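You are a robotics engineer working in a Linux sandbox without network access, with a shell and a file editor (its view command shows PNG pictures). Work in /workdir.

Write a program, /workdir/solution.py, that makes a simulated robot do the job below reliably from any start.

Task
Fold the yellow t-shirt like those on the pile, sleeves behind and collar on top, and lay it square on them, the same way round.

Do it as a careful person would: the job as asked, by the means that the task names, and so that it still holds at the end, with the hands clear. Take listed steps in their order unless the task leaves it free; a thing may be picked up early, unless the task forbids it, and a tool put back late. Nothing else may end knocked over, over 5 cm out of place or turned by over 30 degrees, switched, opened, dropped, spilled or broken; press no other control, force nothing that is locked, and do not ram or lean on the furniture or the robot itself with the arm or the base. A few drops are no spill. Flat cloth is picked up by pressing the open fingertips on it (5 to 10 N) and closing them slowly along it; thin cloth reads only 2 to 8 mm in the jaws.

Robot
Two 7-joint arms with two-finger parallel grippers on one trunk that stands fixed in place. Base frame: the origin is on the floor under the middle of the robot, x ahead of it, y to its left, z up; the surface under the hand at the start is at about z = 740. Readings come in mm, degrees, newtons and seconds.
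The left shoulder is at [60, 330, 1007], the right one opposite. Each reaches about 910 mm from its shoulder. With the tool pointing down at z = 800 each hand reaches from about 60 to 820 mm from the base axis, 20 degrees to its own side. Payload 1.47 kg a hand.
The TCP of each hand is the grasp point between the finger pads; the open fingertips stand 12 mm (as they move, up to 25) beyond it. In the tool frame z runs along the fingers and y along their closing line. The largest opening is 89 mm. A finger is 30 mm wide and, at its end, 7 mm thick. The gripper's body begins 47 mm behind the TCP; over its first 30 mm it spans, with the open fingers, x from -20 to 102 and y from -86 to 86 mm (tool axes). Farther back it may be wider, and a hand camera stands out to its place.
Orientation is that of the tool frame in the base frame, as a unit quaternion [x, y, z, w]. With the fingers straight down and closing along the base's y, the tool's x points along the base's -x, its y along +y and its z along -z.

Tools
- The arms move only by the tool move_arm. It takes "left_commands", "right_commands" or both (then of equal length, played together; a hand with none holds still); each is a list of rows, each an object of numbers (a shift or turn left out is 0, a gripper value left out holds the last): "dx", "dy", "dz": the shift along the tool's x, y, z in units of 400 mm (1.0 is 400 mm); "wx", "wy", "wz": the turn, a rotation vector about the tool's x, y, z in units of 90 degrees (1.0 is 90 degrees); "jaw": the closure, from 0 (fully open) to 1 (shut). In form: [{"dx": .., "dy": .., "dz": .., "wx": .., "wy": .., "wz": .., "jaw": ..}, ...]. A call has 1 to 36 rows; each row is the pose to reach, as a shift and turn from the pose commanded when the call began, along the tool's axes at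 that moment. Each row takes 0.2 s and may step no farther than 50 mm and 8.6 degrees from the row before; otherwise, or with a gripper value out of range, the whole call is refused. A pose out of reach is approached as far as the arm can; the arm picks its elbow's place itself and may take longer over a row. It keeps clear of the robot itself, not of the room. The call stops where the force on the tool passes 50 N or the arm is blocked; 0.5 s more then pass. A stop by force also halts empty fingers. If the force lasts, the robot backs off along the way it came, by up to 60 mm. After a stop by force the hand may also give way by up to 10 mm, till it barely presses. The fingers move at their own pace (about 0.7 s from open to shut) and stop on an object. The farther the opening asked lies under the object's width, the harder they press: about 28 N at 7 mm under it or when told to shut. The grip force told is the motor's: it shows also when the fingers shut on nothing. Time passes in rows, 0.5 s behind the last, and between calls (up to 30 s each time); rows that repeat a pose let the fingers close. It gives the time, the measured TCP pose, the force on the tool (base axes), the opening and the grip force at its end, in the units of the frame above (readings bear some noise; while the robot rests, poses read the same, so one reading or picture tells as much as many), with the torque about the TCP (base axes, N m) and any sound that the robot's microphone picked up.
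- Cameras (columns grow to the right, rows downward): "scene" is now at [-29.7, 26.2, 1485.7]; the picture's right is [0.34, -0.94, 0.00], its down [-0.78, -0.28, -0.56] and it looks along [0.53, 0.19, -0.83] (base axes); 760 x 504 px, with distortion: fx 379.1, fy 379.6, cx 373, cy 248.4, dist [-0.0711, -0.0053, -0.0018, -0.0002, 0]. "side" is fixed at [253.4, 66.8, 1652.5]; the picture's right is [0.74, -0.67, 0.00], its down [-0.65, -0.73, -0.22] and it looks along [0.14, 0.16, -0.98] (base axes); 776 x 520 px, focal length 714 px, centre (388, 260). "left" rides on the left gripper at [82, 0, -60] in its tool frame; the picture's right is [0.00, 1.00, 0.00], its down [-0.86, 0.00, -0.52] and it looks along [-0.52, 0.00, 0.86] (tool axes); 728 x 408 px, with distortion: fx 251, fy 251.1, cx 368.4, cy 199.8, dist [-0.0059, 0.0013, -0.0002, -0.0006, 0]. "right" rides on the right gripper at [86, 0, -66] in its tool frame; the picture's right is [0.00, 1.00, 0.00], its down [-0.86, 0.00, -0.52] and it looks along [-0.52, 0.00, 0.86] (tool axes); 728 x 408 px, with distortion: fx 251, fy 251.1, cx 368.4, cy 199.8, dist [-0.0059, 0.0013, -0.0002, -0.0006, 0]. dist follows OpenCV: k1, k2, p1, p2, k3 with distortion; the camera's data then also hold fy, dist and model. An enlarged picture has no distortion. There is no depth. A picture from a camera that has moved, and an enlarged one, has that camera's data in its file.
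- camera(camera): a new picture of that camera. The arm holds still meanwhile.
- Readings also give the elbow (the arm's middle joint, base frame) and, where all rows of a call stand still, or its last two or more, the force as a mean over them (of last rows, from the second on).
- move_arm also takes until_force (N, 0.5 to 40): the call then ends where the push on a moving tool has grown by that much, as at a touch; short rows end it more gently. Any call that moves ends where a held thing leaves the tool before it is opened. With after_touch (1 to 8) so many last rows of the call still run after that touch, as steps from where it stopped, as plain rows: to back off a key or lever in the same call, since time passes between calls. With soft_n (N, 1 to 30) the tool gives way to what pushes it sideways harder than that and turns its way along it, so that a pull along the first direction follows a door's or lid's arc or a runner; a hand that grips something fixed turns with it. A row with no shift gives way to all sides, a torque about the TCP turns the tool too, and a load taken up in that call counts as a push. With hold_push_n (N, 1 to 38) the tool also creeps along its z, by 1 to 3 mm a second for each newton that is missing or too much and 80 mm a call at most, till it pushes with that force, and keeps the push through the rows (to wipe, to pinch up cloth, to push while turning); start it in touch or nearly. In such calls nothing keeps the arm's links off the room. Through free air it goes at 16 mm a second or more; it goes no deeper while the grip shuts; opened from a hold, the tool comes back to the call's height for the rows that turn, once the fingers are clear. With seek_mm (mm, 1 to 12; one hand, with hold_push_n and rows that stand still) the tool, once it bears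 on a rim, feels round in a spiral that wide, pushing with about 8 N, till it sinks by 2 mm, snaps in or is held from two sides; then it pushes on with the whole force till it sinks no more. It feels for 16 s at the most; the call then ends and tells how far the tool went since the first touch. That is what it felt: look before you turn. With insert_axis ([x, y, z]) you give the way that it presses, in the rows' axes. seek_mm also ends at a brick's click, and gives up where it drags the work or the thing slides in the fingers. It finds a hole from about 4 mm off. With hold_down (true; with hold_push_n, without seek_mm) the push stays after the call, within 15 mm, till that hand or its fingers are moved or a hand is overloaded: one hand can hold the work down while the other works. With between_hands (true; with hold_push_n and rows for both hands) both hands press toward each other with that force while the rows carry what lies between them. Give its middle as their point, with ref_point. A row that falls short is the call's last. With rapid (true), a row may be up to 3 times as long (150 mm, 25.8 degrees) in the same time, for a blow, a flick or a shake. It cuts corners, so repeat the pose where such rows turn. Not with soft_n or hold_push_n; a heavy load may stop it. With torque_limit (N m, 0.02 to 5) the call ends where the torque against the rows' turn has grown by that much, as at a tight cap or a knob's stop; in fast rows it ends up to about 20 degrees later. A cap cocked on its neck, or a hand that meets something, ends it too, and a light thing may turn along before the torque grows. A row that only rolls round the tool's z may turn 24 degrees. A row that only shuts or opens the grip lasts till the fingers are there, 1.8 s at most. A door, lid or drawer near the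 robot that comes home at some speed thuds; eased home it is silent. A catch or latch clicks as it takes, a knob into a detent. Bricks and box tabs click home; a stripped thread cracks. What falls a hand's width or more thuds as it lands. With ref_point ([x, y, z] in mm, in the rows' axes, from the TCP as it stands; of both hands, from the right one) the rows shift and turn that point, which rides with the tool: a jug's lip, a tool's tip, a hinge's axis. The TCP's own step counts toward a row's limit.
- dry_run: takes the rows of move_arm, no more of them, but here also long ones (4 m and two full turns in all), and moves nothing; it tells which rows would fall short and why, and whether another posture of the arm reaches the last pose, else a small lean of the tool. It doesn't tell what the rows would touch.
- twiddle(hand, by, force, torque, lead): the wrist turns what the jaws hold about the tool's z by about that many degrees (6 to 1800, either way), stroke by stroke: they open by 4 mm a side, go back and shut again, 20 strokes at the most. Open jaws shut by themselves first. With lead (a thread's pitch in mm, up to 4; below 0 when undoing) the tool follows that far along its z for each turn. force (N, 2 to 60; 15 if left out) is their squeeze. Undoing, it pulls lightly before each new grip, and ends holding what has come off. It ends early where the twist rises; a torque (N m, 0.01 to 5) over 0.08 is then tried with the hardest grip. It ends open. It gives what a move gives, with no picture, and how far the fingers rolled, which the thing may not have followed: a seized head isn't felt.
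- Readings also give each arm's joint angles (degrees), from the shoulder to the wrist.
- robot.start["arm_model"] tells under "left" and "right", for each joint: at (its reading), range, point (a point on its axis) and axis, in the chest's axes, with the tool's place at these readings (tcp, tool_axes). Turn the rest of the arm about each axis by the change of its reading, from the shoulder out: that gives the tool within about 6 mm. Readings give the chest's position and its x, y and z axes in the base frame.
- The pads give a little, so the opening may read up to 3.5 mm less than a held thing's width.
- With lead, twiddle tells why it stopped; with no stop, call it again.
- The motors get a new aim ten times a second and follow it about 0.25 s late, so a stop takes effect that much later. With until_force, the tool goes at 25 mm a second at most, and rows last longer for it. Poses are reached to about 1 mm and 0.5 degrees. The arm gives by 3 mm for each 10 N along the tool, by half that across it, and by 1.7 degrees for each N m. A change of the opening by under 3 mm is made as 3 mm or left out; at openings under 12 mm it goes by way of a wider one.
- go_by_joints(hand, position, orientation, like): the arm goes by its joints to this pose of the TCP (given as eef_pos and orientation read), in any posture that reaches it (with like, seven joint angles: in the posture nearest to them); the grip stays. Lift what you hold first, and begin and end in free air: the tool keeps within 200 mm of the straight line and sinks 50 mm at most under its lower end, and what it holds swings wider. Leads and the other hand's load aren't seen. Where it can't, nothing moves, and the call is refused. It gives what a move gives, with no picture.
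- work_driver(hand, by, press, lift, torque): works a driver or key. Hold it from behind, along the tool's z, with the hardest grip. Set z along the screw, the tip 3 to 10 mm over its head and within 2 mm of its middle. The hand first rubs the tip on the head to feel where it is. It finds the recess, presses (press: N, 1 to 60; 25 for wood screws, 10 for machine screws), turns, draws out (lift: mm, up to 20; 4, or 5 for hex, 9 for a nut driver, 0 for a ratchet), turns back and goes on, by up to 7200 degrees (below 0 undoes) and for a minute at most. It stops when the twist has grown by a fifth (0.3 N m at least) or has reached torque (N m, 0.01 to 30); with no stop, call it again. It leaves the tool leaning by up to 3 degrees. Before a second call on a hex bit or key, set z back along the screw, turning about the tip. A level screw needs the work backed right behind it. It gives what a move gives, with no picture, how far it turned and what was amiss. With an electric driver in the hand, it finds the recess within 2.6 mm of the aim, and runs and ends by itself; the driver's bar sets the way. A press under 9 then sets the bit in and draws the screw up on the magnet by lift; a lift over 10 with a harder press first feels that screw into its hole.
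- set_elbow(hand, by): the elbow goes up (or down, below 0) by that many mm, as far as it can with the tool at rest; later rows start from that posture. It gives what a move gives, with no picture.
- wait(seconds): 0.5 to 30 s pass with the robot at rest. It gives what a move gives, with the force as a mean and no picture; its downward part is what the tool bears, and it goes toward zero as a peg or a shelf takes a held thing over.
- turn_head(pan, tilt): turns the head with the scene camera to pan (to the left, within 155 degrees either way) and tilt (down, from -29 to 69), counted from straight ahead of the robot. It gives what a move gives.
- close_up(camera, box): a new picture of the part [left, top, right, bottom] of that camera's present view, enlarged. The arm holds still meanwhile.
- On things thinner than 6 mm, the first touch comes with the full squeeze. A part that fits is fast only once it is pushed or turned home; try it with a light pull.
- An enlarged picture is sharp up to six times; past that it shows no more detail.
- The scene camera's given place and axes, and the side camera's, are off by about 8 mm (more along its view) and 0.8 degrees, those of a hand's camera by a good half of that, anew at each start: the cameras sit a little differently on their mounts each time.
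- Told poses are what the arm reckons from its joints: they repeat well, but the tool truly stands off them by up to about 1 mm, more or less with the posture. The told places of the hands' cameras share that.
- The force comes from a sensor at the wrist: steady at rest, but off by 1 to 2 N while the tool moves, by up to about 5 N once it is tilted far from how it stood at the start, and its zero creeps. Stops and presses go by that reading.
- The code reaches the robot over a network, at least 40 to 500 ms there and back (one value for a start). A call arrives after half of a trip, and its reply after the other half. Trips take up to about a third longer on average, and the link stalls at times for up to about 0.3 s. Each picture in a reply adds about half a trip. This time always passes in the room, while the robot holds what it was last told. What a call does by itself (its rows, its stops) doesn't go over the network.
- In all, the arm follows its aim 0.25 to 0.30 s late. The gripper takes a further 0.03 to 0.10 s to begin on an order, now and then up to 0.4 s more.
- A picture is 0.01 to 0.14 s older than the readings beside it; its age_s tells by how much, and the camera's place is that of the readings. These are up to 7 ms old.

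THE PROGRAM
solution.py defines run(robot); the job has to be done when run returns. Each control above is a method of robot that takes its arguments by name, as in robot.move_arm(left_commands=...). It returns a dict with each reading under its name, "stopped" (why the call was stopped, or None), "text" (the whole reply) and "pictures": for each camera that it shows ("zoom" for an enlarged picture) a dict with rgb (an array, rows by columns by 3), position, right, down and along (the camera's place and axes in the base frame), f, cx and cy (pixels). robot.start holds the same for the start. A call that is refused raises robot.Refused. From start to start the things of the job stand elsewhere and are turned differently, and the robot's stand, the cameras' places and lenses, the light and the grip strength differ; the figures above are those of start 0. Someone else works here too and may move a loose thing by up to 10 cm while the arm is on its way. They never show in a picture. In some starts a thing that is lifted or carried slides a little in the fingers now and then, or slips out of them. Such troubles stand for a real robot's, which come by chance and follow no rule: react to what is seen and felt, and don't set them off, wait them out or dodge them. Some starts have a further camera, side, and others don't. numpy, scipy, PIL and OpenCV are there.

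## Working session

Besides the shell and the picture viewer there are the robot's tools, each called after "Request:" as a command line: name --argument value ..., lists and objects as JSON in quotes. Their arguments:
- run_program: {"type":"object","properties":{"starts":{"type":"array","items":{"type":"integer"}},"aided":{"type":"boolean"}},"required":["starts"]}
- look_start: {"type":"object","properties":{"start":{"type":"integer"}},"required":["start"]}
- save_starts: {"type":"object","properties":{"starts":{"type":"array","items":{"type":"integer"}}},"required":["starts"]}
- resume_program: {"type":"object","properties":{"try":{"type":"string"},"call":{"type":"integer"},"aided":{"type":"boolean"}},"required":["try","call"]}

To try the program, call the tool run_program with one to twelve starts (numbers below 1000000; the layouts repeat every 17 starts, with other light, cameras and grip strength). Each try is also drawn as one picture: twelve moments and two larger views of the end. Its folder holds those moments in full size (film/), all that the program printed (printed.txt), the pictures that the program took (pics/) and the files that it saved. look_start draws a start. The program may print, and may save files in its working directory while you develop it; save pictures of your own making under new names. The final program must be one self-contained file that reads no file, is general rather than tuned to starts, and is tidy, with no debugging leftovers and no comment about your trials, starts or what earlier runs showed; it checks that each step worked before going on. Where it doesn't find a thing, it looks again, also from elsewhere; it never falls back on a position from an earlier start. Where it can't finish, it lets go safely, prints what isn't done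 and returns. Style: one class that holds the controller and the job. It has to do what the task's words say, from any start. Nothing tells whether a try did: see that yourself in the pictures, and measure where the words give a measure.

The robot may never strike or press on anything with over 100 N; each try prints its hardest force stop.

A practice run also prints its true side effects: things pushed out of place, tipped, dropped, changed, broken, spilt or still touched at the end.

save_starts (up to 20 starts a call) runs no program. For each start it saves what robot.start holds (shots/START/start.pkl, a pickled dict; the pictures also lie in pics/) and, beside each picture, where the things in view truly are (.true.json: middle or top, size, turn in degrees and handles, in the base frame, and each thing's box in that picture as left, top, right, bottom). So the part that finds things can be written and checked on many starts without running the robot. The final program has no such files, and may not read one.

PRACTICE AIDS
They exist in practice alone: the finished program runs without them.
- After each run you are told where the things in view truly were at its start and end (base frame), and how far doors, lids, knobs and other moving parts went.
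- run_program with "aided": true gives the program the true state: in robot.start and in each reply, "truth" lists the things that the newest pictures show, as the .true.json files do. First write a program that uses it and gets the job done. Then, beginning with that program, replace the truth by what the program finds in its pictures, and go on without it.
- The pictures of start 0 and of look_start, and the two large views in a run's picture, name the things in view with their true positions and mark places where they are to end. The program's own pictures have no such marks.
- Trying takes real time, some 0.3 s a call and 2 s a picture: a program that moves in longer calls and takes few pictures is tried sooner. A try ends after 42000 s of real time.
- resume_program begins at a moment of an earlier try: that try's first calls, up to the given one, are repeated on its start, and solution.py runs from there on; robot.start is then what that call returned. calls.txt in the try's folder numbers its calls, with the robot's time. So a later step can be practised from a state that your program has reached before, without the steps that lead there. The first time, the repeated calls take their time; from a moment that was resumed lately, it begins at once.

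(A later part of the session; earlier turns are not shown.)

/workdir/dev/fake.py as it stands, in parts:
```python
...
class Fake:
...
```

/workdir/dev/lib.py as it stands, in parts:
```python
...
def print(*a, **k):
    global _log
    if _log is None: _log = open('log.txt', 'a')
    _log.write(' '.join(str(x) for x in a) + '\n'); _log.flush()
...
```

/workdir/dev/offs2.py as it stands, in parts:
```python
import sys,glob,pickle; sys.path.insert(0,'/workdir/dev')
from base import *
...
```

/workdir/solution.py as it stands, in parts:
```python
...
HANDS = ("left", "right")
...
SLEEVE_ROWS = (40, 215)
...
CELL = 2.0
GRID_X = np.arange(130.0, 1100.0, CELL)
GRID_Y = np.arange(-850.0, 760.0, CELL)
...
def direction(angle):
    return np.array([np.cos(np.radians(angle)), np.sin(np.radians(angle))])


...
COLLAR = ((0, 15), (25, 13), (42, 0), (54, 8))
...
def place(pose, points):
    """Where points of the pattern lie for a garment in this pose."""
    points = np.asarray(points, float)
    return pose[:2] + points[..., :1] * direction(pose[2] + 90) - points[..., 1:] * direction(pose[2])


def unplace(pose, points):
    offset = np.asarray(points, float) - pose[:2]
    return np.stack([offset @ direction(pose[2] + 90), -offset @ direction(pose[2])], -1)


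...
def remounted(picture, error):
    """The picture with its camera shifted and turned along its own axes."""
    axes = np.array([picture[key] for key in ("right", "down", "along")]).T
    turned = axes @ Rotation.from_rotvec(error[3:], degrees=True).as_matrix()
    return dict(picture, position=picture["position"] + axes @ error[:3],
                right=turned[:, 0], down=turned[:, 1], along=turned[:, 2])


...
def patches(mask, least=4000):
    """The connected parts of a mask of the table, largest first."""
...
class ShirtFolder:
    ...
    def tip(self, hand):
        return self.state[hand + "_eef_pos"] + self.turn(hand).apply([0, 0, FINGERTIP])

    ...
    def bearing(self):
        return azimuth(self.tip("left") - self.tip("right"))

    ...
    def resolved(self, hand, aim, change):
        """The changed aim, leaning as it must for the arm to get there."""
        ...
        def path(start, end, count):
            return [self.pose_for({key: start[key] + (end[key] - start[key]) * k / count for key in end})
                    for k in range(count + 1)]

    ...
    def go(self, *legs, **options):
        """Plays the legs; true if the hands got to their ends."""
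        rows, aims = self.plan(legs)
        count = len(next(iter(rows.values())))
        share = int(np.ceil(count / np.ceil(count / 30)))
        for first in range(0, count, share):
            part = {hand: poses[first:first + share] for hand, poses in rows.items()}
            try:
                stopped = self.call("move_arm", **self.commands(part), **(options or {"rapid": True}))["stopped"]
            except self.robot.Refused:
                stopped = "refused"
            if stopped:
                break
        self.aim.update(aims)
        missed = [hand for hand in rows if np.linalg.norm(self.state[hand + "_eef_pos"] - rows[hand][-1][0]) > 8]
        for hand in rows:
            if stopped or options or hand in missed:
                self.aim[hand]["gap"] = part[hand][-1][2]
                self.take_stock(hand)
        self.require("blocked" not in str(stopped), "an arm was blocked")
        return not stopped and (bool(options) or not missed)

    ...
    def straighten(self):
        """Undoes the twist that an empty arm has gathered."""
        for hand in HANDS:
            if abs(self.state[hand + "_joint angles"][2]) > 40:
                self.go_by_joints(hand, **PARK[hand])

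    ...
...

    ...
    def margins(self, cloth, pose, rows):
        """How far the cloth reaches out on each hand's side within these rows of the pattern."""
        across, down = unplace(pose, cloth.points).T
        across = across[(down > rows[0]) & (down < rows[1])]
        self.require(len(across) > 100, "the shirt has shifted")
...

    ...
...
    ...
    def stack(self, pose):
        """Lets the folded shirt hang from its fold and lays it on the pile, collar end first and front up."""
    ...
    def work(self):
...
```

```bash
            self.go({"step": 120, **{hand: dict(xy=spot[:2], z=spot[2], gap=0) for hand, spot in zip(HANDS, spots)}},
                    {"rows": 1})
            for hand in HANDS:
                tip = self.tip(hand)
                margin = 42 * np.linalg.norm(tip - self.scene["position"]) / self.scene["f"]
                picture = self.picture([tip + sign * margin * (1.5 * self.scene["right"] + self.scene["down"])
                                        for sign in (-1, 1)])
                pixel, match = find_fingertips(picture, tip, self.turn(hand))
                if match > 0.6:
                    sightings.append((picture, tip, pixel))

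        def misfit(error):
            seen = [(project(remounted(picture, error), tip) - pixel) * np.linalg.norm(tip - picture["position"])
                    / picture["f"] / 0.7 for picture, tip, pixel in sightings]
            return np.concatenate(seen + [error / [8, 8, 8, 0.8, 0.8, 0.8]])

        self.mount = least_squares(misfit, np.zeros(6), loss="soft_l1", f_scale=2.0).x

    def find_pile(self, picture, near=None, least=0.52):
        """The pose of the pile's top shirt, or None."""
        eye, top = picture["position"], TABLE + PILE_HEIGHT - 6

        def foot(points):
            return eye[:2] + (points - eye[:2]) * (eye[2] - top) / (eye[2] - TABLE - 10)

        turns = [range(a - 42, a + 43, 6) for a in (0, 90, 180, 270)] if near is None else [near[2] + np.arange(-30, 31, 6)]
        best = None
        for patch in patches(yellow(resample(picture, table_grid(top))), 25000):
            if near is not None and beyond_edge(patch, place(near, [(0, PILE_LENGTH / 2)]))[0] > 60:
                continue
            for headings in turns:
                pose, share = fit_outline(patch, FOLDED_OUTLINE, headings, near, foot)
                score = share + (10 * min(neckline(picture, pose, top + 4)[0], 0.03) if near is None else 0)
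                if share > least and (best is None or score > best[0]):
                    best = score, pose
        return None if best is None else best[1]

    def track_pile(self, picture):
        pile = None if self.on_pile else self.find_pile(picture, self.pile, least=0.7)
        if pile is not None:
            self.pile = pile

    def pile_picture(self):
        corners = place(self.pile, [(across, down) for across in (-200, 200) for down in (-110, 330)])
        return self.picture(at_height(corners, TABLE + PILE_HEIGHT))

    def pile_side(self):
        """How far to the left the pile begins."""
        return place(self.pile, FOLDED_OUTLINE)[:, 1].min()

    def lane(self):
        """The y along which the shirt is laid out, clear of the pile."""
        return min(self.pile_side() - 280, 0)

    def find_front_edge(self, picture):
        """How far ahead the table begins."""
        colours = resample(picture, table_grid(TABLE))[:, (GRID_Y > -250) & (GRID_Y < self.pile[1])]
        lab = cv2.cvtColor(cv2.GaussianBlur(colours, (0, 0), 0.8), cv2.COLOR_RGB2LAB).astype(float)
        change = np.percentile(np.linalg.norm((lab[6:] - lab[:-6]) * [1, 3, 3], axis=-1), 30, axis=1)
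        ahead = GRID_X[3:-3]
        change[ahead > place(self.pile, FOLDED_OUTLINE)[:, 0].min()] = 0
        return ahead[change > 0.5 * change.max()].max() + 2

    def yellow_beside_pile(self, picture, z, margin, pile_height):
        """What shows yellow at this height over the table, but for the pile with a margin round it."""
        grid, eye = table_grid(TABLE + z), picture["position"]
        rim = place(self.pile, [(across * (PILE_HALF_WIDTH + margin), down)
                                for across in (-1, 1) for down in (-margin, PILE_LENGTH + margin)])
        rim = np.vstack([eye[:2] + (rim - eye[:2]) * (eye[2] - TABLE - z) / (eye[2] - TABLE - height)
                         for height in (0, pile_height)])
        hidden = np.zeros(grid.shape[:2], np.uint8)
        cv2.fillConvexPoly(hidden, cv2.convexHull(((rim - grid[0, 0, :2]) / CELL)[:, ::-1].astype(np.int32)), 1)
        on_table = (grid[..., 0] > self.front - 40) & (grid[..., 0] < self.front + 700) & (grid[..., 1] < self.pile[1] + 150)
        return yellow(resample(picture, grid)) & on_table & (hidden == 0)

    def look(self, z=4):
        """The loose shirt as a patch of the table; where it doesn't show, the head looks round."""
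        picture = self.picture([(x, y, TABLE) for x in (self.front - 40, self.front + 620)
                                for y in (self.lane() - 480, self.pile[1] + 170)])
        self.track_pile(picture)
        found = patches(self.yellow_beside_pile(picture, z, 13, PILE_HEIGHT))
        if not found:
            for pan, tilt in HEAD_POSES:
                found = found or patches(self.yellow_beside_pile(self.face(pan, tilt), z, 13, PILE_HEIGHT))
            self.face(*HEAD_POSES[0])
        self.require(found, "the loose shirt is not to be seen on the table")
        return found[0]

    def front_neckline(self, pose, z):
        """How far off its place in the pattern the front neckline shows, or None."""
        corners = place(pose, [(across, down) for across in (-130, 130) for down in (-40, 150)])
        strength, shift = neckline(self.picture(at_height(corners, TABLE + z)), pose, TABLE + z)
        return shift if strength > 0.025 else None

    def takeable(self, cloth, hand):
        """The points of the cloth that lie on the table, in this hand's reach and clear of the pile."""
        across, down = unplace(self.pile, cloth.points).T
        clear = (abs(across) > PILE_HALF_WIDTH + 25) | (abs(down - PILE_LENGTH / 2) > PILE_LENGTH / 2 + 25)
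        near = np.linalg.norm(cloth.points - SHOULDER[hand][:2], axis=1) < REACH
        points = cloth.points[clear & near & (cloth.points[:, 0] > self.front + 4)]
        self.require(len(points) > 200, "the shirt lies out of reach")
        return points

    def margins(self, cloth, pose, rows):
        """How far the cloth reaches out on each hand's side within these rows of the pattern."""
        across, down = unplace(pose, cloth.points).T
        across = across[(down > rows[0]) & (down < rows[1])]
        self.require(len(across) > 100, "the shirt has shifted")
        return {hand: np.percentile(-SIDE[hand] * across, 99.7) for hand in HANDS}

    def collar_end(self, cloth, pose):
        """The row of the pattern in which the cloth begins."""
        across, down = unplace(pose, cloth.points).T
        self.require(np.sum(abs(across) < 60) > 100, "the shirt has shifted")
        return np.percentile(down[abs(across) < 60], 0.3)

    def find_collar(self, cloth, pose):
        """The pose, shifted to where the collar lies now."""
        guess = np.r_[place(pose, (0, self.collar_end(cloth, pose) - 3)), pose[2]]
        return np.r_[fit_outline(cloth, COLLAR_OUTLINE, (), guess)[0][:2], pose[2]]

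    def outermost(self, cloth, pose, side, hand, rows, slant=0):
        """The spot for a hand to pinch where the cloth reaches farthest out on one side, within rows of the pattern."""
        points = self.takeable(cloth, hand)
        down = unplace(pose, points)[:, 1]
        points = points[(down > rows[0]) & (down < rows[1])]
        self.require(len(points) > 100, "the shirt has shifted")
        outward = pose[2] - SIDE[side] * (90 + slant)
        reach = points @ direction(outward)
        edge = edge_of(points, points[reach > reach.max() - 14].mean(0), outward)
        self.require(edge is not None, "the shirt's edge is ragged")
        return edge - 7 * direction(outward)

    # ---- handling cloth ----

    def grip_at(self, hand, xy, outward, side=0, tilt=6, slack=40):
        """A grip that closes about along a direction, its outer finger lower and its camera near this side."""
        tip = np.r_[xy, TABLE + 6]
        choices = sorted((abs(off) + 0.8 * abs(lean) + 0.25 * abs(wrap(outward + off + flip - side)), off, flip, lean)
                         for off in range(-slack, slack + 1, 5) for flip in (90, -90) for lean in range(-20, 51, 5))
        for _, off, flip, lean in choices:
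            camera_side = outward + off + flip
            lean = lean * direction(camera_side) - tilt * direction(outward + off)
            stretch, roll = arm_stretch(hand, tip, tool_turn(camera_side, lean))
            if LEAST_STRETCH <= stretch <= MOST_STRETCH and abs(roll) < 140:
                return dict(xy=xy, side=camera_side, lean=lean)
        return dict(xy=xy, side=azimuth(tip - SHOULDER[hand]), lean=(0, 0))

    def pinch(self, grips, gap=26, thickness=6, over=80, push=7):
        """Presses the open fingertips on the cloth and closes them slowly along it; true if every hand holds some."""
        above = {hand: dict(grip, z=over, gap=gap) for hand, grip in grips.items()}
        self.go({"step": 130, **above}, {"step": 50, **{hand: dict(z=thickness + 3) for hand in grips}})
        if any(np.linalg.norm(self.tip(hand)[:2] - above[hand]["xy"]) > 12 or self.aim[hand]["z"] > thickness + 30
               for hand in grips):
            return False
        gaps = [gap] * 3 + list(np.linspace(gap, 15, 2 + int((gap - 15) / 7))) + [0] * 3
        self.go(*({hand: dict(xy=self.aim[hand]["xy"] + 0.6 * (-1) ** k * direction(self.aim[hand]["side"]), gap=opening)
                   for hand in grips} for k, opening in enumerate(gaps)), hold_push_n=push)
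        if any(self.state[hand + "_gripper_force"] < 15 for hand in grips):
            self.call("wait", seconds=0.5)
        return self.holds(*grips)

    def letting_go(self, hands, sweep=None):
        """The legs that open the hands, brush the held edge flat and lift clear."""
        legs = [{hand: dict(gap=22, z=self.aim[hand]["z"] + rise) for hand in hands} for rise in (0.7, 1.5)]
        if sweep:
            legs.append({"step": 20, **{hand: dict(xy=self.aim[hand]["xy"] + sweep[hand]) for hand in hands}})
        return legs + [self.raised(hands, 70)]

    def turn_over(self, ends, bow):
        """Carries what the hands hold to these aims, in arcs that rise by this share of their span."""
        spans = {hand: np.linalg.norm(end["xy"] - self.aim[hand]["xy"]) for hand, end in ends.items()}
        count = max(4, int(np.ceil(max(spans.values()) / 28)))
        legs = [{} for _ in range(count)]
        for hand, end in ends.items():
            start = self.aim[hand]
            end = {"lean": start["lean"] - (start["lean"] @ direction(start["side"])) * direction(start["side"]), **end}
            for share, leg in zip(np.arange(1, count + 1) / count, legs):
                leg[hand] = {key: start[key] + (end[key] - start[key]) * (1 - np.cos(np.pi * share)) / 2 for key in end}
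                leg[hand]["z"] = start["z"] + (end["z"] - start["z"]) * share + bow * spans[hand] * np.sin(np.pi * share)
        return self.go(*legs)

    def put_down(self):
        """Lays what the hands still hold on the free part of the table."""
        held = [hand for hand in HANDS if self.holds(hand)]
        free = [hand for hand in HANDS if hand not in held]
        if all(self.aim[hand]["z"] < 35 for hand in held):
            return
        if free:
            self.park(self.raised(free, 40), hands=free)
        middle = np.mean([self.aim[hand]["xy"] for hand in held], 0)
        spots = {hand: self.aim[hand]["xy"] - middle + [max(self.front + 120, 420), self.lane()] for hand in held}
        self.go({"step": 60, **{hand: dict(z=max(self.aim[hand]["z"], 380)) for hand in held}},
                {"step": 80, **{hand: dict(xy=spots[hand]) for hand in held}},
                {"step": 60, **{hand: dict(xy=spots[hand] + [170, 0], z=30) for hand in held}})
        self.on_pile = False

    def clear_away(self):
        """Leaves the shirt on the table and parks the hands, from wherever the work broke off."""
        for _ in range(2):
            with suppress(*self.troubles):
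                self.put_down()
                break
        for _ in range(2):
            with suppress(*self.troubles):
                self.park(*self.letting_go(HANDS))
                break
        for hand in HANDS:
            if np.linalg.norm(self.aim[hand]["xy"] - PARK[hand]["xy"]) > 30:
                with suppress(*self.troubles):
                    self.go({hand: dict(z=max(self.aim[hand]["z"], 200), gap=22)})
                    self.go_by_joints(hand, **PARK[hand])

    # ---- spreading ----

    def draw_out(self, hand, xy, way, thickness=12):
        """Takes the shirt by one spot, lets it hang and lays it out behind the hand."""
        grip = self.grip_at(hand, xy, way + 90, -60 * SIDE[hand], tilt=0, slack=90)
        if not self.pinch({hand: grip}, 24, thickness, over=130):
            return False
        x = max(self.front, 330)
        start, end = np.array([[x, -380], [x + 340, 75]] if hand == "left" else [[x, -10], [x + 340, -440]])
        self.go(self.raised([hand], 90),
                {"step": 100, hand: dict(xy=start, z=530, side=-100 * SIDE[hand], lean=(0, 0))}, {"rows": 1},
                {"step": 60, hand: dict(xy=(start + end) / 2, z=280, side=-115 * SIDE[hand], lean=(0, 0))},
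                {"step": 60, hand: dict(xy=end, z=20, side=-125 * SIDE[hand], lean=(0, 0))})
        return self.holds(hand)

    def take_corner(self, hand, cloth, outward):
        """Pinches the corner that lies farthest this way, and deeper in if that misses."""
        for inset in (16, 26):
            xy, way = tip_of(self.takeable(cloth, hand), outward, inset)
            if self.pinch({hand: self.grip_at(hand, xy, way + 90, -90, tilt=0, slack=90)}, thickness=8):
                return
            self.park(*self.letting_go([hand]), hands=[hand])
            cloth = self.look()
        self.require(False, "the pinches at a corner missed")

    def take_by_two_corners(self, cloth):
        """Draws the shirt out with one hand and takes its far end with the other."""
        middle = cloth.points.mean(0)
        hand = "left" if np.linalg.norm(middle - SHOULDER["left"][:2]) < 700 else "right"
        points = self.takeable(cloth, hand)
        farthest = points[np.argmax(np.linalg.norm(points - middle, axis=1))]
        self.require(self.draw_out(hand, *tip_of(points, unit(farthest - middle), 12)), "the shirt did not come along")
        cloth, held = self.look(), self.tip(hand)[:2]
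        farthest = cloth.points[np.argmax(np.linalg.norm(cloth.points - held, axis=1))]
        self.take_corner(OTHER[hand], cloth, unit(farthest - held))

    def hang_and_lay(self, length, free_end, sides, width=None, slant=0):
        """Lets the shirt hang taut from both hands and lays it down away from the robot, drawing it smooth."""
        def at(ahead, z, lean):
            return self.pair(np.array([free_end, self.lane() - slant]) + ahead * direction(slant), apart, z, 90 + slant,
                             side={hand: sides[hand] + slant for hand in HANDS}, lean=-lean * direction(slant))

        back = max(-75, 215 - free_end)
        lean = max(0, (330 - free_end - back) / 5)
        apart = width or self.width() - 10
        self.go(self.raised(HANDS, 50), {"step": 85, **at(back, length + 25, lean)})
        if width is None and self.holds(*HANDS):
            apart = max(self.width() + 10, 495)
            self.go({"step": 5, **at(back, length + 25, lean)}, until_force=2.0)
        self.require(self.holds(*HANDS), "the shirt slipped out of the fingers")
        apart = self.width() - 4
        self.go({"rows": 2}, {"step": 48, **at(back + 0.42 * (length - back), 0.64 * length, 0)},
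                {"step": 48, **at(length - 18, 32, 20)}, at(length, 6, 20))
        self.require(self.holds(*HANDS), "the shirt slipped out of the fingers")

    def bring_hem_near(self):
        """Trades corners till the shirt lies with its hem stretched toward the robot; gives the cloth and the hem's pose."""
        last = None
        for _ in range(4):
            self.hang_and_lay(350, max(self.front + 40, 330), dict.fromkeys(HANDS, -90))
            cloth = self.look()
            hem, square = fit_outline(cloth, HEM_OUTLINE, range(138, 223, 6))
            if square > 0.78:
                self.go(*self.letting_go(HANDS))
                return cloth, hem
            corner = tip_of(cloth.points, direction(180))[0]
            last = OTHER[last] if last else min(HANDS, key=lambda hand: np.linalg.norm(self.tip(hand)[:2] - corner))
            self.go(*self.letting_go([last]))
            self.take_corner(last, cloth, direction(180))
        self.require(False, "the hem would not come to lie straight")

    def take_hem(self, cloth, hem):
        """Pinches both ends of the hem; where it points at the robot, the left hand takes the far one."""
        for _ in range(3):
            sideways = abs(wrap(hem[2] - 90)) < 45
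            signs = sorted((-1, 1), key=lambda sign: -place(hem, (sign, 0))[0 if sideways else 1])
            edges = [edge_of(cloth.points, place(hem, (sign * 143, 60)), hem[2]) for sign in signs]
            if all(edge is not None for edge in edges) and self.pinch(
                    {hand: self.grip_at(hand, edge - 10 * direction(hem[2]), hem[2], 0 if sideways else -90)
                     for hand, edge in zip(HANDS, edges)}, gap=36):
                return
            self.park(*self.letting_go(HANDS))
            cloth = self.look()
            hem, square = fit_outline(cloth, HEM_OUTLINE, hem[2] + np.arange(-30, 31, 6), near=hem)
            self.require(square > 0.7, "the hem no longer lies straight")
        self.require(False, "the pinches at the hem missed")

    def hem_sides(self):
        """Where the hands' cameras would point if the held hem ran from right to left."""
        return {hand: self.aim[hand]["side"] + 90 - self.bearing() for hand in HANDS}

    def release_hem(self):
        self.park(*self.letting_go(HANDS, dict.fromkeys(HANDS, 30 * direction(self.bearing() - 90))))

    def swap_hands(self, width):
        """Lays the hem down pointing at the robot, so that each hand can take the other's corner."""
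        x, sides = max(self.front + 175, 480), self.hem_sides()

        def at(y, z, turn):
            return self.pair((x, y), width, z, 90 + turn, side={hand: sides[hand] + turn for hand in HANDS}, lean=(0, 0))

        self.go(self.raised(HANDS, 50), {"step": 85, **at(-230, LENGTH + 10, 0)}, {"step": 60, **at(-210, 330, 50)},
                {"step": 60, **at(-100, 140, 70)}, {"step": 50, **at(0, 30, 90)}, at(20, 6, 90))
        self.require(self.holds(*HANDS), "the shirt slipped out of the fingers")
        self.release_hem()
        return self.look(), np.array([x, 35, 90.0])

    def look_at_spread(self, pose):
        """The cloth, its pose, the share of its outline that fits the pattern, and how far its shorter sleeve reaches."""
        cloth = self.look()
        pose, flat = fit_outline(cloth, SHIRT_OUTLINE, range(150, 223, 6), near=pose)
        return cloth, pose, flat, min(self.margins(cloth, pose, SLEEVE_ROWS).values())

    def draw_sleeves(self, cloth, pose):
        """Pulls the sleeves gently apart till the shoulders lie taut."""
        spots = {hand: self.outermost(cloth, pose, hand, hand, SLEEVE_ROWS, -10) for hand in HANDS}
        if self.pinch({hand: self.grip_at(hand, spot, pose[2] - SIDE[hand] * 100) for hand, spot in spots.items()}):
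            ends = {hand: place(pose, (-SIDE[hand] * 229, max(104, unplace(pose, spot)[1] - 30)))
                    for hand, spot in spots.items()}
            crowding = max(0, ends["left"][1] + 35 - self.pile_side())
            self.go({hand: dict(z=11) for hand in HANDS})
            self.go({"step": 4, **{hand: dict(xy=end - [0, crowding]) for hand, end in ends.items()}}, until_force=1.0)
        self.park(*self.letting_go(HANDS))

    def spread_out(self, cloth):
        """Gets the shirt to lie flat on its front with its collar to the robot; gives the cloth and its pose."""
        hem, square = fit_outline(cloth, HEM_OUTLINE)
        if square < 0.9 or abs(wrap(hem[2] + 90)) < 45:
            self.take_by_two_corners(cloth)
            cloth, hem = self.bring_hem_near()
        free_end = max(self.front - 22, 295)
        slant = next((slant for slant in (0, 4, 8) if np.linalg.norm(
            [free_end, self.lane()] + LENGTH * direction(slant) - SHOULDER["left"][:2]) < REACH - 15), 12)
        for _ in range(4):
            self.take_hem(cloth, hem)
            width = self.width() + 10
            self.hang_and_lay(LENGTH - 18, free_end, self.hem_sides(), width, slant)
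            pose, flat = fit_outline(self.look(), SHIRT_OUTLINE, range(150, 223, 6))
            if flat > 0.6 and self.front_neckline(pose, 4) is not None:
                cloth, hem = self.swap_hands(width)
                continue
            side_known = flat > 0.6
            self.release_hem()
            cloth, pose, flat, sleeves = self.look_at_spread(pose)
            if flat > 0.6 and sleeves < 215:
                self.draw_sleeves(cloth, pose)
                cloth, pose, flat, sleeves = self.look_at_spread(pose)
            if flat > 0.75 and sleeves > 175 and (side_known or self.front_neckline(pose, 4) is None):
                return cloth, pose
            hem, square = fit_outline(cloth, HEM_OUTLINE, range(-30, 43, 6))
            self.require(square > 0.6, "the shirt would not lie flat")
        self.require(False, "the shirt would not lie flat")

    # ---- folding ----

    def underpass(self, hand, xy, lean):
        """A grip that keeps the wrist low and away from the other arm."""
        side = azimuth(xy - SHOULDER[hand][:2]) + 25 * SIDE[hand]
        corner = np.array([13, -8]) @ direction(lean) if lean else 0
        return dict(xy=xy + corner * direction(side), side=side,
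                    lean=lean * direction(side) - 6 * direction(side - 90 * SIDE[hand]))

    def side_move(self, cloth, pose, side, hand, rows):
        """The grip with which a hand takes the hem's corner or the sleeve of one side, and the aim to which it takes it."""
        sign, sleeve = -SIDE[side], rows == SLEEVE_ROWS
        spot = self.outermost(cloth, pose, side, hand, rows if sleeve else (385, 415), -15 if sleeve else 0)
        across, down = unplace(pose, spot) * [sign, 1]
        if sleeve:
            across, z = 2 * SLEEVE_MIRROR[side] - min(across + 10, 233), 12 if side == "left" else 17
        else:
            across, z = 2 * HEM_MIRROR[side] - max(across, 143), 10
        end = dict(xy=place(pose, (sign * across, down)), z=z)
        if hand == side:
            return self.grip_at(hand, spot, pose[2] + sign * (100 if sleeve else 90), slack=70), end
        leans = UNDERPASS_LEANS[hand]
        return self.underpass(hand, spot, leans[0]), dict(end, **self.underpass(hand, end["xy"], leans[1]))

    def fold_side(self, cloth, pose, side):
        """Turns one side onto the back; its own hand takes the hem's corner, the other one the sleeve under that arm."""
        for attempt in range(5):
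            parts = [rows for rows in (HEM_ROWS, SLEEVE_ROWS) if self.margins(cloth, pose, rows)[side] > 125]
            if not parts:
                return cloth, pose
            self.require(attempt < 4, "a side would not stay folded")
            hands = [side, OTHER[side]][:len(parts) if attempt < 2 else 1]
            moves = {hand: self.side_move(cloth, pose, side, hand, rows) for hand, rows in zip(hands, parts)}
            sweep = None
            if self.pinch({hand: grip for hand, (grip, _) in moves.items()}, over=55):
                ends = {hand: end for hand, (_, end) in moves.items()}
                if not self.turn_over(ends, 0.3):
                    for hand in reversed(hands):
                        self.turn_over({hand: ends[hand]}, 0.1)
                sweep = dict.fromkeys(hands, 25 * SIDE[side] * direction(pose[2] + 90))
            self.park(*self.letting_go(hands, sweep))
            cloth = self.look(6)
            pose = self.find_collar(cloth, pose)

    def fold_in_half(self, cloth, pose):
        """Brings the hem up to the shoulders."""
        for _ in range(3):
            across, down = unplace(pose, cloth.points).T
            grips = {}
            for hand in HANDS:
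                outward = pose[2] - SIDE[hand] * 90
                lane = down[abs(SIDE[hand] * across + 55) < 12]
                self.require(len(lane) > 100, "the shirt has shifted")
                edge = edge_of(cloth.points, place(pose, (0, np.percentile(lane, 99.5) - 20)), outward)
                self.require(edge is not None, "the shirt's edge is ragged")
                grips[hand] = self.grip_at(hand, edge - 9 * direction(outward), outward, tilt=10, slack=20)
            if self.pinch(grips, gap=34, thickness=12):
                break
            self.park(*self.letting_go(HANDS))
            cloth = self.look(6)
        self.require(self.holds(*HANDS), "the pinches at the hem missed")
        fold, loop = self.collar_end(cloth, pose) + PILE_LENGTH, 65
        ends = {}
        for hand in HANDS:
            across, down = unplace(pose, self.aim[hand]["xy"])
            ends[hand] = dict(xy=place(pose, (across + 4 * np.sign(across), 2 * fold - down + loop)), z=28)
        self.require(self.turn_over(ends, 0.38) and self.holds(*HANDS), "the hem slipped out of the fingers")
        self.park(*self.letting_go(HANDS))

    # ---- stacking ----

    def take_fold(self, pose):
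        """Pinches the folded shirt at both ends of its fold; gives its length, and how far its collar lies to the left."""
        gap, outward = 44, pose[2] + 180
        leans = splayed(-12 * direction(outward), pose[2] - 90)
        self.straighten()
        for _ in range(3):
            cloth = self.look(14)
            across, down = unplace(pose, cloth.points).T
            middle = np.percentile(across[down > down.max() - 50], [0.5, 99.5]).mean()
            edges = {hand: edge_of(cloth.points, place(pose, (middle - SIDE[hand] * 69, 100)), outward) for hand in HANDS}
            self.require(all(edge is not None for edge in edges.values()), "the folded shirt is too narrow")
            centre = (edges["left"] + edges["right"]) / 2
            length = unplace(pose, centre)[1] - self.collar_end(cloth, pose)
            aside = (self.find_collar(cloth, pose)[:2] - centre) @ unit(edges["left"] - edges["right"])
            self.want(192 < length < 222 and 165 < np.ptp(np.percentile(across, [0.2, 99.8])) < 216 and abs(aside) < 24,
                      "the folded shirt is not of the pile's shape")
            held = self.pinch({hand: dict(xy=edge - (gap / 2 - 9) * direction(outward), side=pose[2] - 90, lean=leans[hand])
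                               for hand, edge in edges.items()}, gap, thickness=20, push=8)
            if held and all(self.state[hand + "_finger_gap"] > 4.2 for hand in HANDS):
                return length, aside
            self.park(*self.letting_go(HANDS))
        self.require(False, "the pinches at the fold missed")

    def over_pile(self, spot, width, z, lean):
        """A leg that takes both hands over a spot of the pile. To reach far they lean ahead alike, so the cloth hangs square."""
        ahead, left = direction(self.pile[2]), self.pile[2] + 90
        far_tip = at_height(place(self.pile, spot) - width / 2 * direction(left), TABLE + PILE_HEIGHT + z + 6)
        while lean < 50 and arm_stretch("right", far_tip, tool_turn(left, splayed(lean * ahead, left)["right"]))[0] > MOST_STRETCH:
            lean += 1
        return {"step": 32, **self.pair(place(self.pile, spot), width, PILE_HEIGHT + z, left,
                                        lean=splayed(lean * ahead, left), side=left)}

    def stack(self, pose):
        """Lets the folded shirt hang from its fold and lays it on the pile, collar end first and front up."""
        length, aside = self.take_fold(pose)
        width, bearing = self.width() + 9, self.bearing()
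        start = (self.aim["left"]["xy"] + self.aim["right"]["xy"]) / 2
        hanging, toward = length - 5, direction(pose[2])
        upright = splayed((0, 0), bearing)
        self.go({"step": 35, **self.pair(start + 0.3 * hanging * toward, width, 0.55 * hanging, bearing)},
                *({"step": 35, **self.pair(start + 0.75 * hanging * toward, width, z, bearing, lean=upright)}
                  for z in (hanging, hanging + PILE_HEIGHT + 25)))
        self.require(self.holds(*HANDS), "the folded shirt slipped out of the fingers")
        self.track_pile(self.pile_picture())
        across, end = -6 - 0.4 * np.clip(aside, -25, 25), 93 + length / 2
        self.on_pile = True
        arrived = self.go(self.over_pile((across, -25), width, hanging + 25, 0), {"rows": 8})
        self.require(self.holds(*HANDS), "the folded shirt slipped out of the fingers")
        self.require(arrived, "the hands did not get over the pile")
        self.go(*(self.over_pile((across, down), width, z, lean) for down, z, lean in
                  ((-25, hanging - 18, 0), (0.4 * hanging, 0.66 * hanging, 7), (end - 16, 40, 18), (end, 12, 18))))
        self.park(*self.letting_go(HANDS, dict.fromkeys(HANDS, -16 * direction(self.pile[2]))))

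    def overhang(self, picture, margin):
        """The points of cloth that stick out from the stack, in the pile's pattern."""
        found = patches(self.yellow_beside_pile(picture, STACK_HEIGHT - 7, margin, STACK_HEIGHT), 40)
        return unplace(self.pile, np.vstack([np.empty((0, 2))] + [patch.points for patch in found]))

    def check_stack(self):
        """Looks that the shirt lies square on the pile; the left hand's camera sees the side that the head can't."""
        self.want(len(self.overhang(self.pile_picture(), 10)) * CELL ** 2 < 150, "the shirt sticks out over the pile")
        shift = self.front_neckline(self.pile, STACK_HEIGHT + 4)
        self.want(shift is not None and abs(shift[0]) <= 18 and abs(shift[1]) <= 16, "the collar is not in its place on top")
        left = self.pile[2] + 90
        self.go({"step": 130, "left": dict(xy=place(self.pile, (50, PILE_LENGTH / 2)), z=200, side=left,
                                           lean=12 * direction(left))}, {"rows": 1})
        beyond = self.overhang(self.call("camera", camera="left")["pictures"]["left"], 17)
        self.park(hands=["left"])
        self.want(np.sum(beyond[:, 0] > PILE_HALF_WIDTH) * CELL ** 2 < 60, "the shirt sticks out at the pile's left side")

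    def take_off_pile(self):
        for down in (170, 90):
            taken = self.draw_out("left", place(self.pile, (0, down)), 0, STACK_HEIGHT - 6)
            self.park(*self.letting_go(["left"]))
            if taken:
                self.on_pile = False
                return

    # ---- the job ----

    def get_ready(self):
        """Checks the camera, and finds the pile and the table's edge."""
        self.go_by_joints("right", xy=(480, -480), z=135)
        self.go_by_joints("left", xy=(600, 200), z=165)
        self.mount = np.zeros(6)
        self.face(*HEAD_POSES[0])
        self.calibrate()
        self.park()
        picture = self.picture()
        self.pile = self.find_pile(picture)
        for pan, tilt in HEAD_POSES[1:]:
            if self.pile is None:
                self.pile = self.find_pile(self.face(pan, tilt))
                picture = self.face(*HEAD_POSES[0])
        self.require(self.pile is not None, "the pile is not to be seen")
        self.front = self.find_front_edge(picture)

    def attempt(self):
        self.flaws = []
        if self.front is None:
            self.get_ready()
        self.straighten()
        if self.on_pile:
            self.take_off_pile()
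        cloth = self.look()
        self.on_pile = False
        cloth, pose = self.spread_out(cloth)
        collar = pose
        for side in HANDS:
            cloth, collar = self.fold_side(cloth, collar, side)
        self.fold_in_half(cloth, pose)
        self.stack(pose)
        self.check_stack()

    def work(self):
        for _ in range(MOST_ATTEMPTS):
            try:
                self.attempt()
            except self.troubles as trouble:
                print(f"At {self.state['t']:.0f} s the work broke off: {trouble}.")
                self.clear_away()
                if self.state["t"] > TIME_FOR_ATTEMPTS:
                    break
            else:
                print("The shirt lies folded on the pile" + "".join(f"; not done: {flaw}" for flaw in self.flaws) + ".")
                return
        print("Not done: the shirt is not folded and laid on the pile.")


def run(robot):
    ShirtFolder(robot).work()
'''
open('/workdir/solution.py','w').write(head+body)
E
python3 -c "import solution"; python3 -m pyflakes solution.py 2>/dev/null; wc -l solution.py; awk 'length>125' solution.py | wc -l; grep -n "HALF_WIDTH" solution.py | head -3
```

```text
1041 solution.py
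3
39:PILE_HALF_WIDTH = 90.0
540:        rim = place(self.pile, [(across * (PILE_HALF_WIDTH + margin), down)
571:        clear = (abs(across) > PILE_HALF_WIDTH + 25) | (abs(down - PILE_LENGTH / 2) > PILE_LENGTH / 2 + 25)
```

```bash
cd /workdir; cat > dev/ghost2.py <<'E'
"""Runs solution.py's motions on the kinematic stand-in, with made-up sightings."""
import sys,os,json,inspect; sys.path[:0]=['/workdir','/workdir/dev']; os.makedirs('/tmp/f',exist_ok=True); os.chdir('/tmp/f')
from solution import *; import fake
np.set_printoptions(precision=0,suppress=True,linewidth=200)
def polygon(P):
    m=np.zeros((len(GRID_X),len(GRID_Y)),np.uint8); cv2.fillPoly(m,[((np.array(P)-[GRID_X[0],GRID_Y[0]])/CELL)[:,::-1].round().astype(np.int32)],1); return patches(m>0)[0]
def sym(*h): return list(h)+[(-a,d) for a,d in h[::-1]]
T=sym(*COLLAR,(127,41),(240,103),(192,187),(157,180),(155,440))
class Ghost(ShirtFolder):
    lays=necks=sides=flats=checks=0; took={}; verbose=False
    def call(s,control,**kw):
        who=[f.function for f in inspect.stack()[1:6] if f.function not in('go','park','call','pinch')][:2]
        try: r=super().call(control,**kw)
        except s.robot.Refused as e: print('REFUSED',who,e); raise
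        if 'SHORT' in r['text'] and control!='wait': print(who,r['text'].count('SHORT'),r['text'].split('\n')[0])
        if s.verbose and control=='move_arm' and 'stack' in who: print('   ',[(s.tip(h),np.array(r[h+'_joint angles'])) for h in HANDS])
        return r
    def calibrate(s): pass
    def find_pile(s,p,near=None,least=0): c=[x for x in s.state['truth'] if 'folded' in x['name']][0]['centre']; return np.array([c[0]+105,c[1],1.])
    def find_front_edge(s,p): return s.pile[0]-297
    def holds(s,*hands): return all(s.aim[h]['gap']==0 and s.took.get(h) for h in hands)
    def pinch(s,spots,*a,**k):
        s.took=dict(s.took,**{h:True for h in spots}); r=super().pinch(spots,*a,**k); s.state.update({h+'_finger_gap':6 for h in spots}); return r
    def front_neckline(s,pose,z):
        if z>20: s.checks+=1; return np.zeros(2) if s.checks>1 else None
        s.necks+=1; return np.zeros(2) if s.necks==1 else None
    def overhang(s,*a): return np.empty((0,2))
    def attempt(s): s.lays=s.sides=s.flats=0; super().attempt()
    def look(s,z=4):
        name=inspect.stack()[1].function; l=s.aim['left']['xy']; r=s.aim['right']['xy']; sl=s.bearing()-90 if s.holds(*HANDS) else getattr(s,'sl',0); s.sl=sl; pose=np.array([max(s.front-8,279),s.lane()-sl,180.+sl])
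        if name=='attempt': c=place(s.pile,(-270,110)); return polygon([c+direction(a)*(125 if a==150 else 85) for a in range(0,360,15)])
        if name=='take_by_two_corners': return polygon([l,l+[-100,-300],l+[-280,-380],l+[-200,-120]] if s.holds('left') else [r,r+[-100,300],r+[-280,380],r+[-200,120]])
        if name=='swap_hands': x=max(s.front+175,480); return polygon([(x-155,32),(x+155,32),(x+155,-200),(x-155,-200)])
        if name=='bring_hem_near':
            s.lays+=1
            return polygon([l,r,r+[-300,130]]) if s.lays==1 else polygon(place(np.array([l[0]-340,s.lane(),180]),sym((155,0),(155,270),(240,270),(240,340))))
        if name=='spread_out': return polygon(place(pose,T))
        if name=='look_at_spread':
            s.flats+=1
            return polygon(place(pose,T if s.flats>1 else sym(*COLLAR,(127,41),(185,150),(157,180),(155,440))))
        if name=='fold_side':
            s.sides+=1
            if s.sides==1: return polygon(place(pose,T[:len(T)//2]+[(-85,440),(-90,25),(-54,8),(-42,0),(-25,13)]))
        return polygon(place(pose,sym(*COLLAR,(90,25),(85,440 if name=='fold_side' else 210))))
for a in sys.argv[1:]:
    print('=====',a); g=Ghost(fake.Fake(int(a))); g.verbose=True; g.work(); print('t',g.state['t'])
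E
for n in 0 1 2 4 7 8 10 14; do python3 dev/ghost2.py $n > /tmp/g$n.txt 2>&1 & done; wait; for n in 0 1 2 4 7 8 10 14; do cut -c1-210 /tmp/g$n.txt | sed 's/array//g' | awk '!/^    /{print} /^    /{k++; if(k==5||k==6)print}'; done
```

```text
===== 0
    [(([298., 529., 798.]), ([-50., -17.,   0., 163.,  37.,  35.,  10.])), (([301., 382., 798.]), ([ 75.,  55.,   0.,  63., -19.,  49.,  -5.]))]
    [(([ 330.,  500., 1000.]), ([-32., -31.,   0., 136.,   0.,  75., -12.])), (([ 330., -620., 1000.]), ([-47., -16.,  -0., 124.,   0.,  72., -27.]))]
At 142 s the work broke off: the collar is not in its place on top.
The shirt lies folded on the pile.
t 280.2
===== 1
    [(([449., 280., 798.]), ([ 10.,  -7.,  -0., 160.,  39.,  10.,  64.])), (([452., 133., 798.]), ([ 51.,  25.,  -0., 116., -20.,  21., -22.]))]
    [(([ 330.,  500., 1000.]), ([-32., -31.,  -0., 136.,  -0.,  75., -12.])), (([ 330., -620., 1000.]), ([-47., -16.,  -0., 124.,  -0.,  72., -27.]))]
At 142 s the work broke off: the collar is not in its place on top.
The shirt lies folded on the pile.
t 280.2
===== 2
    [(([349., 280., 796.]), ([  7., -25.,   0., 171.,  16.,  26.,  84.])), (([352., 133., 798.]), ([ 59.,  17.,  -0., 127., -30.,  20.,  -5.]))]
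    [(([ 330.,  500., 1000.]), ([-32., -31.,  -0., 136.,  -0.,  75., -12.])), (([ 330., -620., 1000.]), ([-47., -16.,  -0., 124.,  -0.,  72., -27.]))]
At 141 s the work broke off: the collar is not in its place on top.
The shirt lies folded on the pile.
t 279.4
===== 4
    [(([399., 330., 798.]), ([  1., -17.,  -0., 168.,  41.,  14.,  53.])), (([402., 183., 798.]), ([ 58.,  27.,  -0., 112., -24.,  24., -13.]))]
    [(([ 330.,  500., 1000.]), ([-32., -31.,  -0., 136.,  -0.,  75., -12.])), (([ 330., -620., 1000.]), ([-47., -16.,  -0., 124.,  -0.,  72., -27.]))]
At 142 s the work broke off: the collar is not in its place on top.
The shirt lies folded on the pile.
t 279.8
===== 7
    [(([299., 280., 795.]), ([  8., -30.,   0., 172.,   9.,  40.,  92.])), (([302., 133., 798.]), ([ 64.,  14.,  -0., 132., -34.,  20.,   3.]))]
    [(([ 330.,  500., 1000.]), ([-32., -31.,  -0., 136.,  -0.,  75., -12.])), (([ 330., -620., 1000.]), ([-47., -16.,  -0., 124.,  -0.,  72., -27.]))]
At 141 s the work broke off: the collar is not in its place on top.
The shirt lies folded on the pile.
t 279.0
===== 8
    [(([350., 427., 798.]), ([-25., -22.,  -0., 170.,  39.,  26.,  32.])), (([352., 280., 798.]), ([ 67.,  38.,  -0.,  94., -22.,  34.,  -7.]))]
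    [(([ 330.,  500., 1000.]), ([-32., -31.,  -0., 136.,  -0.,  75., -12.])), (([ 330., -620., 1000.]), ([-47., -16.,  -0., 124.,  -0.,  72., -27.]))]
At 141 s the work broke off: the collar is not in its place on top.
The shirt lies folded on the pile.
t 279.2
===== 10
    [(([499., 330., 798.]), ([  0.,   1.,   0., 149.,  40.,  15.,  54.])), (([502., 183., 798.]), ([ 51.,  37.,  -0.,  97., -15.,  27., -28.]))]
    [(([ 330.,  500., 1000.]), ([-32., -31.,  -0., 136.,  -0.,  75., -12.])), (([ 330., -620., 1000.]), ([-47., -16.,  -0., 124.,   0.,  72., -27.]))]
At 143 s the work broke off: the collar is not in its place on top.
The shirt lies folded on the pile.
t 281.4
===== 14
    [(([300., 330., 796.]), ([ -7., -30.,   0., 171.,  14.,  42.,  73.])), (([302., 183., 798.]), ([ 67.,  21.,  -0., 121., -31.,  24.,   3.]))]
    [(([ 330.,  500., 1000.]), ([-32., -31.,  -0., 136.,  -0.,  75., -12.])), (([ 330., -620., 1000.]), ([-47., -16.,  -0., 124.,  -0.,  72., -27.]))]
At 141 s the work broke off: the collar is not in its place on top.
The shirt lies folded on the pile.
t 279.0
```

```bash
cd /workdir; for n in 0 1 4 8 10; do sed 's/array//g' /tmp/g$n.txt | grep "^    " | sed -n '3,4p' | cut -c1-170; done; python3 - <<'E'
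import sys; sys.path[:0]=['/workdir','/workdir/dev']
from solution import *; import fake
np.set_printoptions(precision=0,suppress=True,linewidth=200)
g=ShirtFolder(fake.Fake(0))
for c in((392,465),(542,216),(442,215),(492,266),(442,365),(592,265),(392,265)):
    g.pile=np.array([c[0]+105,c[1],1.]); out=str(c)
    for down,z,lean in((-25,225,0),(-25,182,0),(80,132,7),(180,40,18),(196,12,18)):
        leg=g.over_pile((-6,down),138,z,lean); out+=' | '+' '.join(str(g.resolved(h,dict(gap=0),leg[h])['lean']) for h in HANDS)
    print(out)
E
```

```text
    [(([ 325.,   73., 1013.]), ([ 39., -27.,  -0., 133.,   8.,  68., 126.])), (([ 325.,  -74., 1013.]), ([ 39., -28.,  -0., 133.,   8.,  68., -54.]))]
    [(([ 521.,  533., 1017.]), ([-34., -18.,  -0., 139.,  65.,  37.,   9.])), (([ 523.,  386., 1020.]), ([ 64.,  50.,  -0.,  56., -70.,  39.,  18.]))]
    [(([ 373.,  -87., 1012.]), ([ 51.,   0.,  -0., 108.,   5.,  63., 151.])), (([ 403., -231., 1012.]), ([  9., -24.,  -0., 129.,  10.,  75., -96.]))]
    [(([ 671.,  284., 1014.]), ([  2.,   4.,  -0., 113.,  14.,  35.,  84.])), (([ 673.,  136., 1014.]), ([ 40.,  38.,  -0.,  64., -13.,  50., -45.]))]
    [(([ 339.,  -32., 1011.]), ([ 49., -11.,  -0., 120.,   7.,  64., 136.])), (([ 339., -179., 1011.]), ([ 21., -36.,  -0., 139.,  10.,  74., -71.]))]
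    [(([ 621.,  334., 1013.]), ([ -4.,  -5.,  -0., 122.,  18.,  37.,  75.])), (([ 623.,  187., 1013.]), ([ 46.,  38.,  -0.,  62., -15.,  53., -39.]))]
    [(([ 325.,   66., 1010.]), ([ 40., -27.,  -0., 133.,   8.,  67., 127.])), (([ 327.,  -81., 1010.]), ([ 38., -28.,  -0., 134.,   9.,  68., -55.]))]
    [(([ 571.,  431., 1014.]), ([-15., -16.,  -0., 139.,  51.,  24.,  35.])), (([ 573.,  284., 1014.]), ([ 57.,  43.,  -0.,  60., -41.,  49., -14.]))]
    [(([ 423.,  -37., 1012.]), ([ 43.,  -0.,  -0., 108.,   6.,  64., 142.])), (([ 453., -181., 1012.]), ([ 15., -12.,  -0., 119.,  10.,  73., -90.]))]
    [(([ 721.,  333., 1015.]), ([  3.,   8.,   0., 117.,  55.,   7.,  41.])), (([ 723.,  186., 1015.]), ([ 42.,  47.,  -0.,  59., -43.,  35., -22.]))]
(392, 465) | [50. -9.] [60. 27.] | [50. -9.] [59. 25.] | [50. -9.] [51. 13.] | [ 27. -10.] [27. 10.] | [ 21. -10.] [21. 10.]
(542, 216) | [29. -9.] [29. 11.] | [ 25. -10.] [25. 10.] | [  7. -10.] [ 7. 10.] | [ 18. -10.] [18. 10.] | [ 18. -10.] [18. 10.]
(442, 215) | [ 10. -10.] [10. 10.] | [  6. -10.] [ 6. 10.] | [  7. -10.] [ 7. 10.] | [13. -9.] [18. 10.] | [ 8. -8.] [18. 10.]
(492, 266) | [29. -9.] [29. 11.] | [ 25. -10.] [25. 10.] | [  7. -10.] [ 7. 10.] | [ 18. -10.] [18. 10.] | [ 18. -10.] [18. 10.]
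(442, 365) | [47. -9.] [47. 11.] | [42. -9.] [42. 11.] | [ 15. -10.] [15. 10.] | [ 18. -10.] [18. 10.] | [ 17. -10.] [18. 10.]
(592, 265) | [50. -9.] [51. 11.] | [49. -9.] [49. 11.] | [ 19. -10.] [19. 10.] | [ 18. -10.] [18. 10.] | [ 18. -10.] [18. 10.]
(392, 265) | [ 10. -10.] [10. 10.] | [  5. -10.] [ 5. 10.] | [  7. -10.] [ 7. 10.] | [ 4. -9.] [18. 10.] | [-1. -9.] [18. 10.]
```

```bash
cd /workdir; cp solution.py dev/final_src.py; cat > dev/addon.py <<'E'


import pickle, sys, time, traceback
np.set_printoptions(precision=1, suppress=True, linewidth=200)
def log(*a):
    with open('log.txt','a') as f: f.write(' '.join(str(x) for x in a)+'\n')
def caller(*skip):
    f=sys._getframe(2)
    while f.f_code.co_name in skip: f=f.f_back
    return f
class Logged(ShirtFolder):
    n=0; k=0; t0=None
    def call(s,control,**kw):
        t0=time.time(); s.t0=s.t0 or t0; s.n+=1; truth=s.state.get('truth'); who=caller('go','park','picture','pile_picture','go_by_joints').f_code.co_name
        try: r=super().call(control,**kw)
        except s.robot.Refused as e: log(f'#{s.n} {control} REFUSED {e}'); raise
        if not r.get('truth'): s.state['truth']=truth
        if control in('close_up','camera'):
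            if s.front is not None:
                p=r['pictures'].get('zoom') or r['pictures'][kw['camera']]; who=caller('picture','pile_picture','look').f_code.co_name
                name={'attempt':'heap','take_by_two_corners':'rope','look_at_spread':'flat','fold_side':'sides','take_fold':'half','stack':'pile','front_neckline':'neck','spread_out':'laid','bring_hem_near':'laid','check_stack':'placed' if kw['camera']=='scene' else 'over'}.get(who,who)
                s.k+=1; pickle.dump((remounted(p,s.mount) if kw['camera']=='scene' else p,s.state.get('truth'),{k:v for k,v in s.state.items() if k not in('pictures','arm_model','truth')}),open(f'v{s.k:02d}_{name}.pkl','wb')); log('   view',s.k,name)
            return r
        extra=[l[:230] for l in r['text'].split('\n') if l and not l.startswith(('t:','left_','right_','chest','head','left joints','right joints','taken')) and l!=r.get('stopped')]
        log(f'#{s.n} {who} {control} rows {max(len(kw.get(h+"_commands",[])) for h in HANDS)} wall {time.time()-t0:.0f}/{time.time()-s.t0:.0f} t={r.get("t")}',*(['STOP',str(r['stopped'])[:200]] if r.get('stopped') else []),*extra)
        for h in HANDS:
            if h+'_commands' in kw or kw.get('hand')==h:
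                log('     ',h[0],s.tip(h)-[0,0,740],'F',r[h+'_force'],'gap',r[h+'_finger_gap'],r[h+'_gripper_force'],'q',np.round(r[h+'_joint angles']).astype(int).tolist())
        return r
    def go(s,*a,**k):
        ok=super().go(*a,**k)
        if not ok and not k: log('   NOT THERE',caller('park').f_code.co_name)
        return ok
    def get_ready(s): super().get_ready(); log('   ready',s.mount.round(2),s.pile.round(1),s.front,s.lane())
    def track_pile(s,p): super().track_pile(p); log('   pile',s.pile)
    def look_at_spread(s,pose):
        r=super().look_at_spread(pose); log('   flat',r[1].round(),round(r[2],2),{h:round(v) for h,v in s.margins(r[0],r[1],SLEEVE_ROWS).items()}); return r
    def find_collar(s,cloth,pose):
        now=super().find_collar(cloth,pose)
        if caller().f_code.co_name=='fold_side': log('   collar',unplace(pose,now[:2]).round(),[[round(v) for v in s.margins(cloth,now,rows).values()] for rows in ((50,150),(150,300),(300,420))])
        return now
    def front_neckline(s,pose,z):
        r=super().front_neckline(pose,z); log('   check neck' if z>20 else '   neckline',r); return r
    def overhang(s,p,m):
        r=super().overhang(p,m); log('   overhang',len(r)*4,int(np.sum(r[:,0]>90))*4); return r
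    def want(s,c,flaw):
        v=caller().f_locals
        if 'length' in v: log('   length',round(v['length']),np.percentile(v['across'],[.2,99.8]).round(),'aside',round(v['aside']))
        super().want(c,flaw)
    def attempt(s):
        try: super().attempt()
        except Exception as e:
            log('   TROUBLE',e if isinstance(e,RuntimeError) else traceback.format_exc()); raise


def run(robot):
    Logged(robot).work()
E
cat dev/final_src.py dev/addon.py > solution.py; python3 - <<'E'
import sys,os; sys.path[:0]=['/workdir','/workdir/dev']; os.chdir('/tmp/f'); open('log.txt','w')
import solution, fake
solution.MOST_ATTEMPTS=2
solution.run(fake.Fake(7)); print(open('log.txt').read()[-1500:])
E
```

```text
At 81 s the work broke off: the hem would not come to lie straight.
At 159 s the work broke off: the hem would not come to lie straight.
Not done: the shirt is not folded and laid on the pile.
nd_lay move_arm rows 9 wall 0/6 t=147.8
      l [255.  117.5 376.3] F [0.0, 0.0, 0.0] gap 2 0.0 q [38, -24, 0, 111, 10, 105, -50]
      r [ 255.  -395.5  376.3] F [0.0, 0.0, 0.0] gap 2 0.1 q [-13, -36, 0, 118, -4, 112, 76]
#92 hang_and_lay move_arm rows 2 wall 0/6 t=149.0
      l [255.  122.5 376.3] F [0.0, 0.0, 0.0] gap 2 0.0 q [37, -25, 0, 111, 9, 105, -51]
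      r [ 255.  -400.5  376.3] F [0.0, 0.0, 0.0] gap 2 0.1 q [-14, -36, 0, 118, -4, 112, 75]
#93 hang_and_lay move_arm rows 15 wall 0/6 t=152.8
      l [680.  120.5   7.6] F [0.0, 0.0, 0.0] gap 2 0.0 q [16, 57, 0, 61, 7, 69, -76]
      r [ 680.  -398.5    7.3] F [0.0, 0.0, 0.0] gap 2 0.1 q [-6, 57, 0, 61, -2, 75, 85]
   view 12 laid
   pile [516. 242.   4.]
#95 bring_hem_near move_arm rows 4 wall 0/7 t=154.4
      r [ 680.  -398.6   79.5] F [0.0, 0.0, 0.0] gap 21.999999999999993 0.1 q [-5, 50, 0, 61, -2, 80, 85]
#96 pinch move_arm rows 8 wall 0/7 t=156.8
      r [302.5 -23.2  11. ] F [0.0, 0.0, 0.0] gap 26.000000000000004 0.1 q [52, 7, 0, 145, 0, 27, 29]
#97 pinch move_arm rows 9 wall 0/7 t=159.4
      r [303.1 -23.   11. ] F [0.0, 0.0, 0.0] gap 2 0.1 q [52, 7, 0, 145, 0, 27, 29]
#98 pinch wait rows 0 wall 0/7 t=159.4
   TROUBLE the hem would not come to lie straight
#99 clear_away move_arm rows 10 wall 0/7 t=162.2
      l [330. 500. 260.] F [0.0, 0.0, 0.0] gap 21.999999999999993 0.0 q [-32, -31, 0, 136, 0, 75, -12]
      r [ 330. -620.  260.] F [0.0, 0.0, 0.0] gap 21.999999999999993 0.1 q [-47, -16, 0, 124, 0, 72, -27]
```

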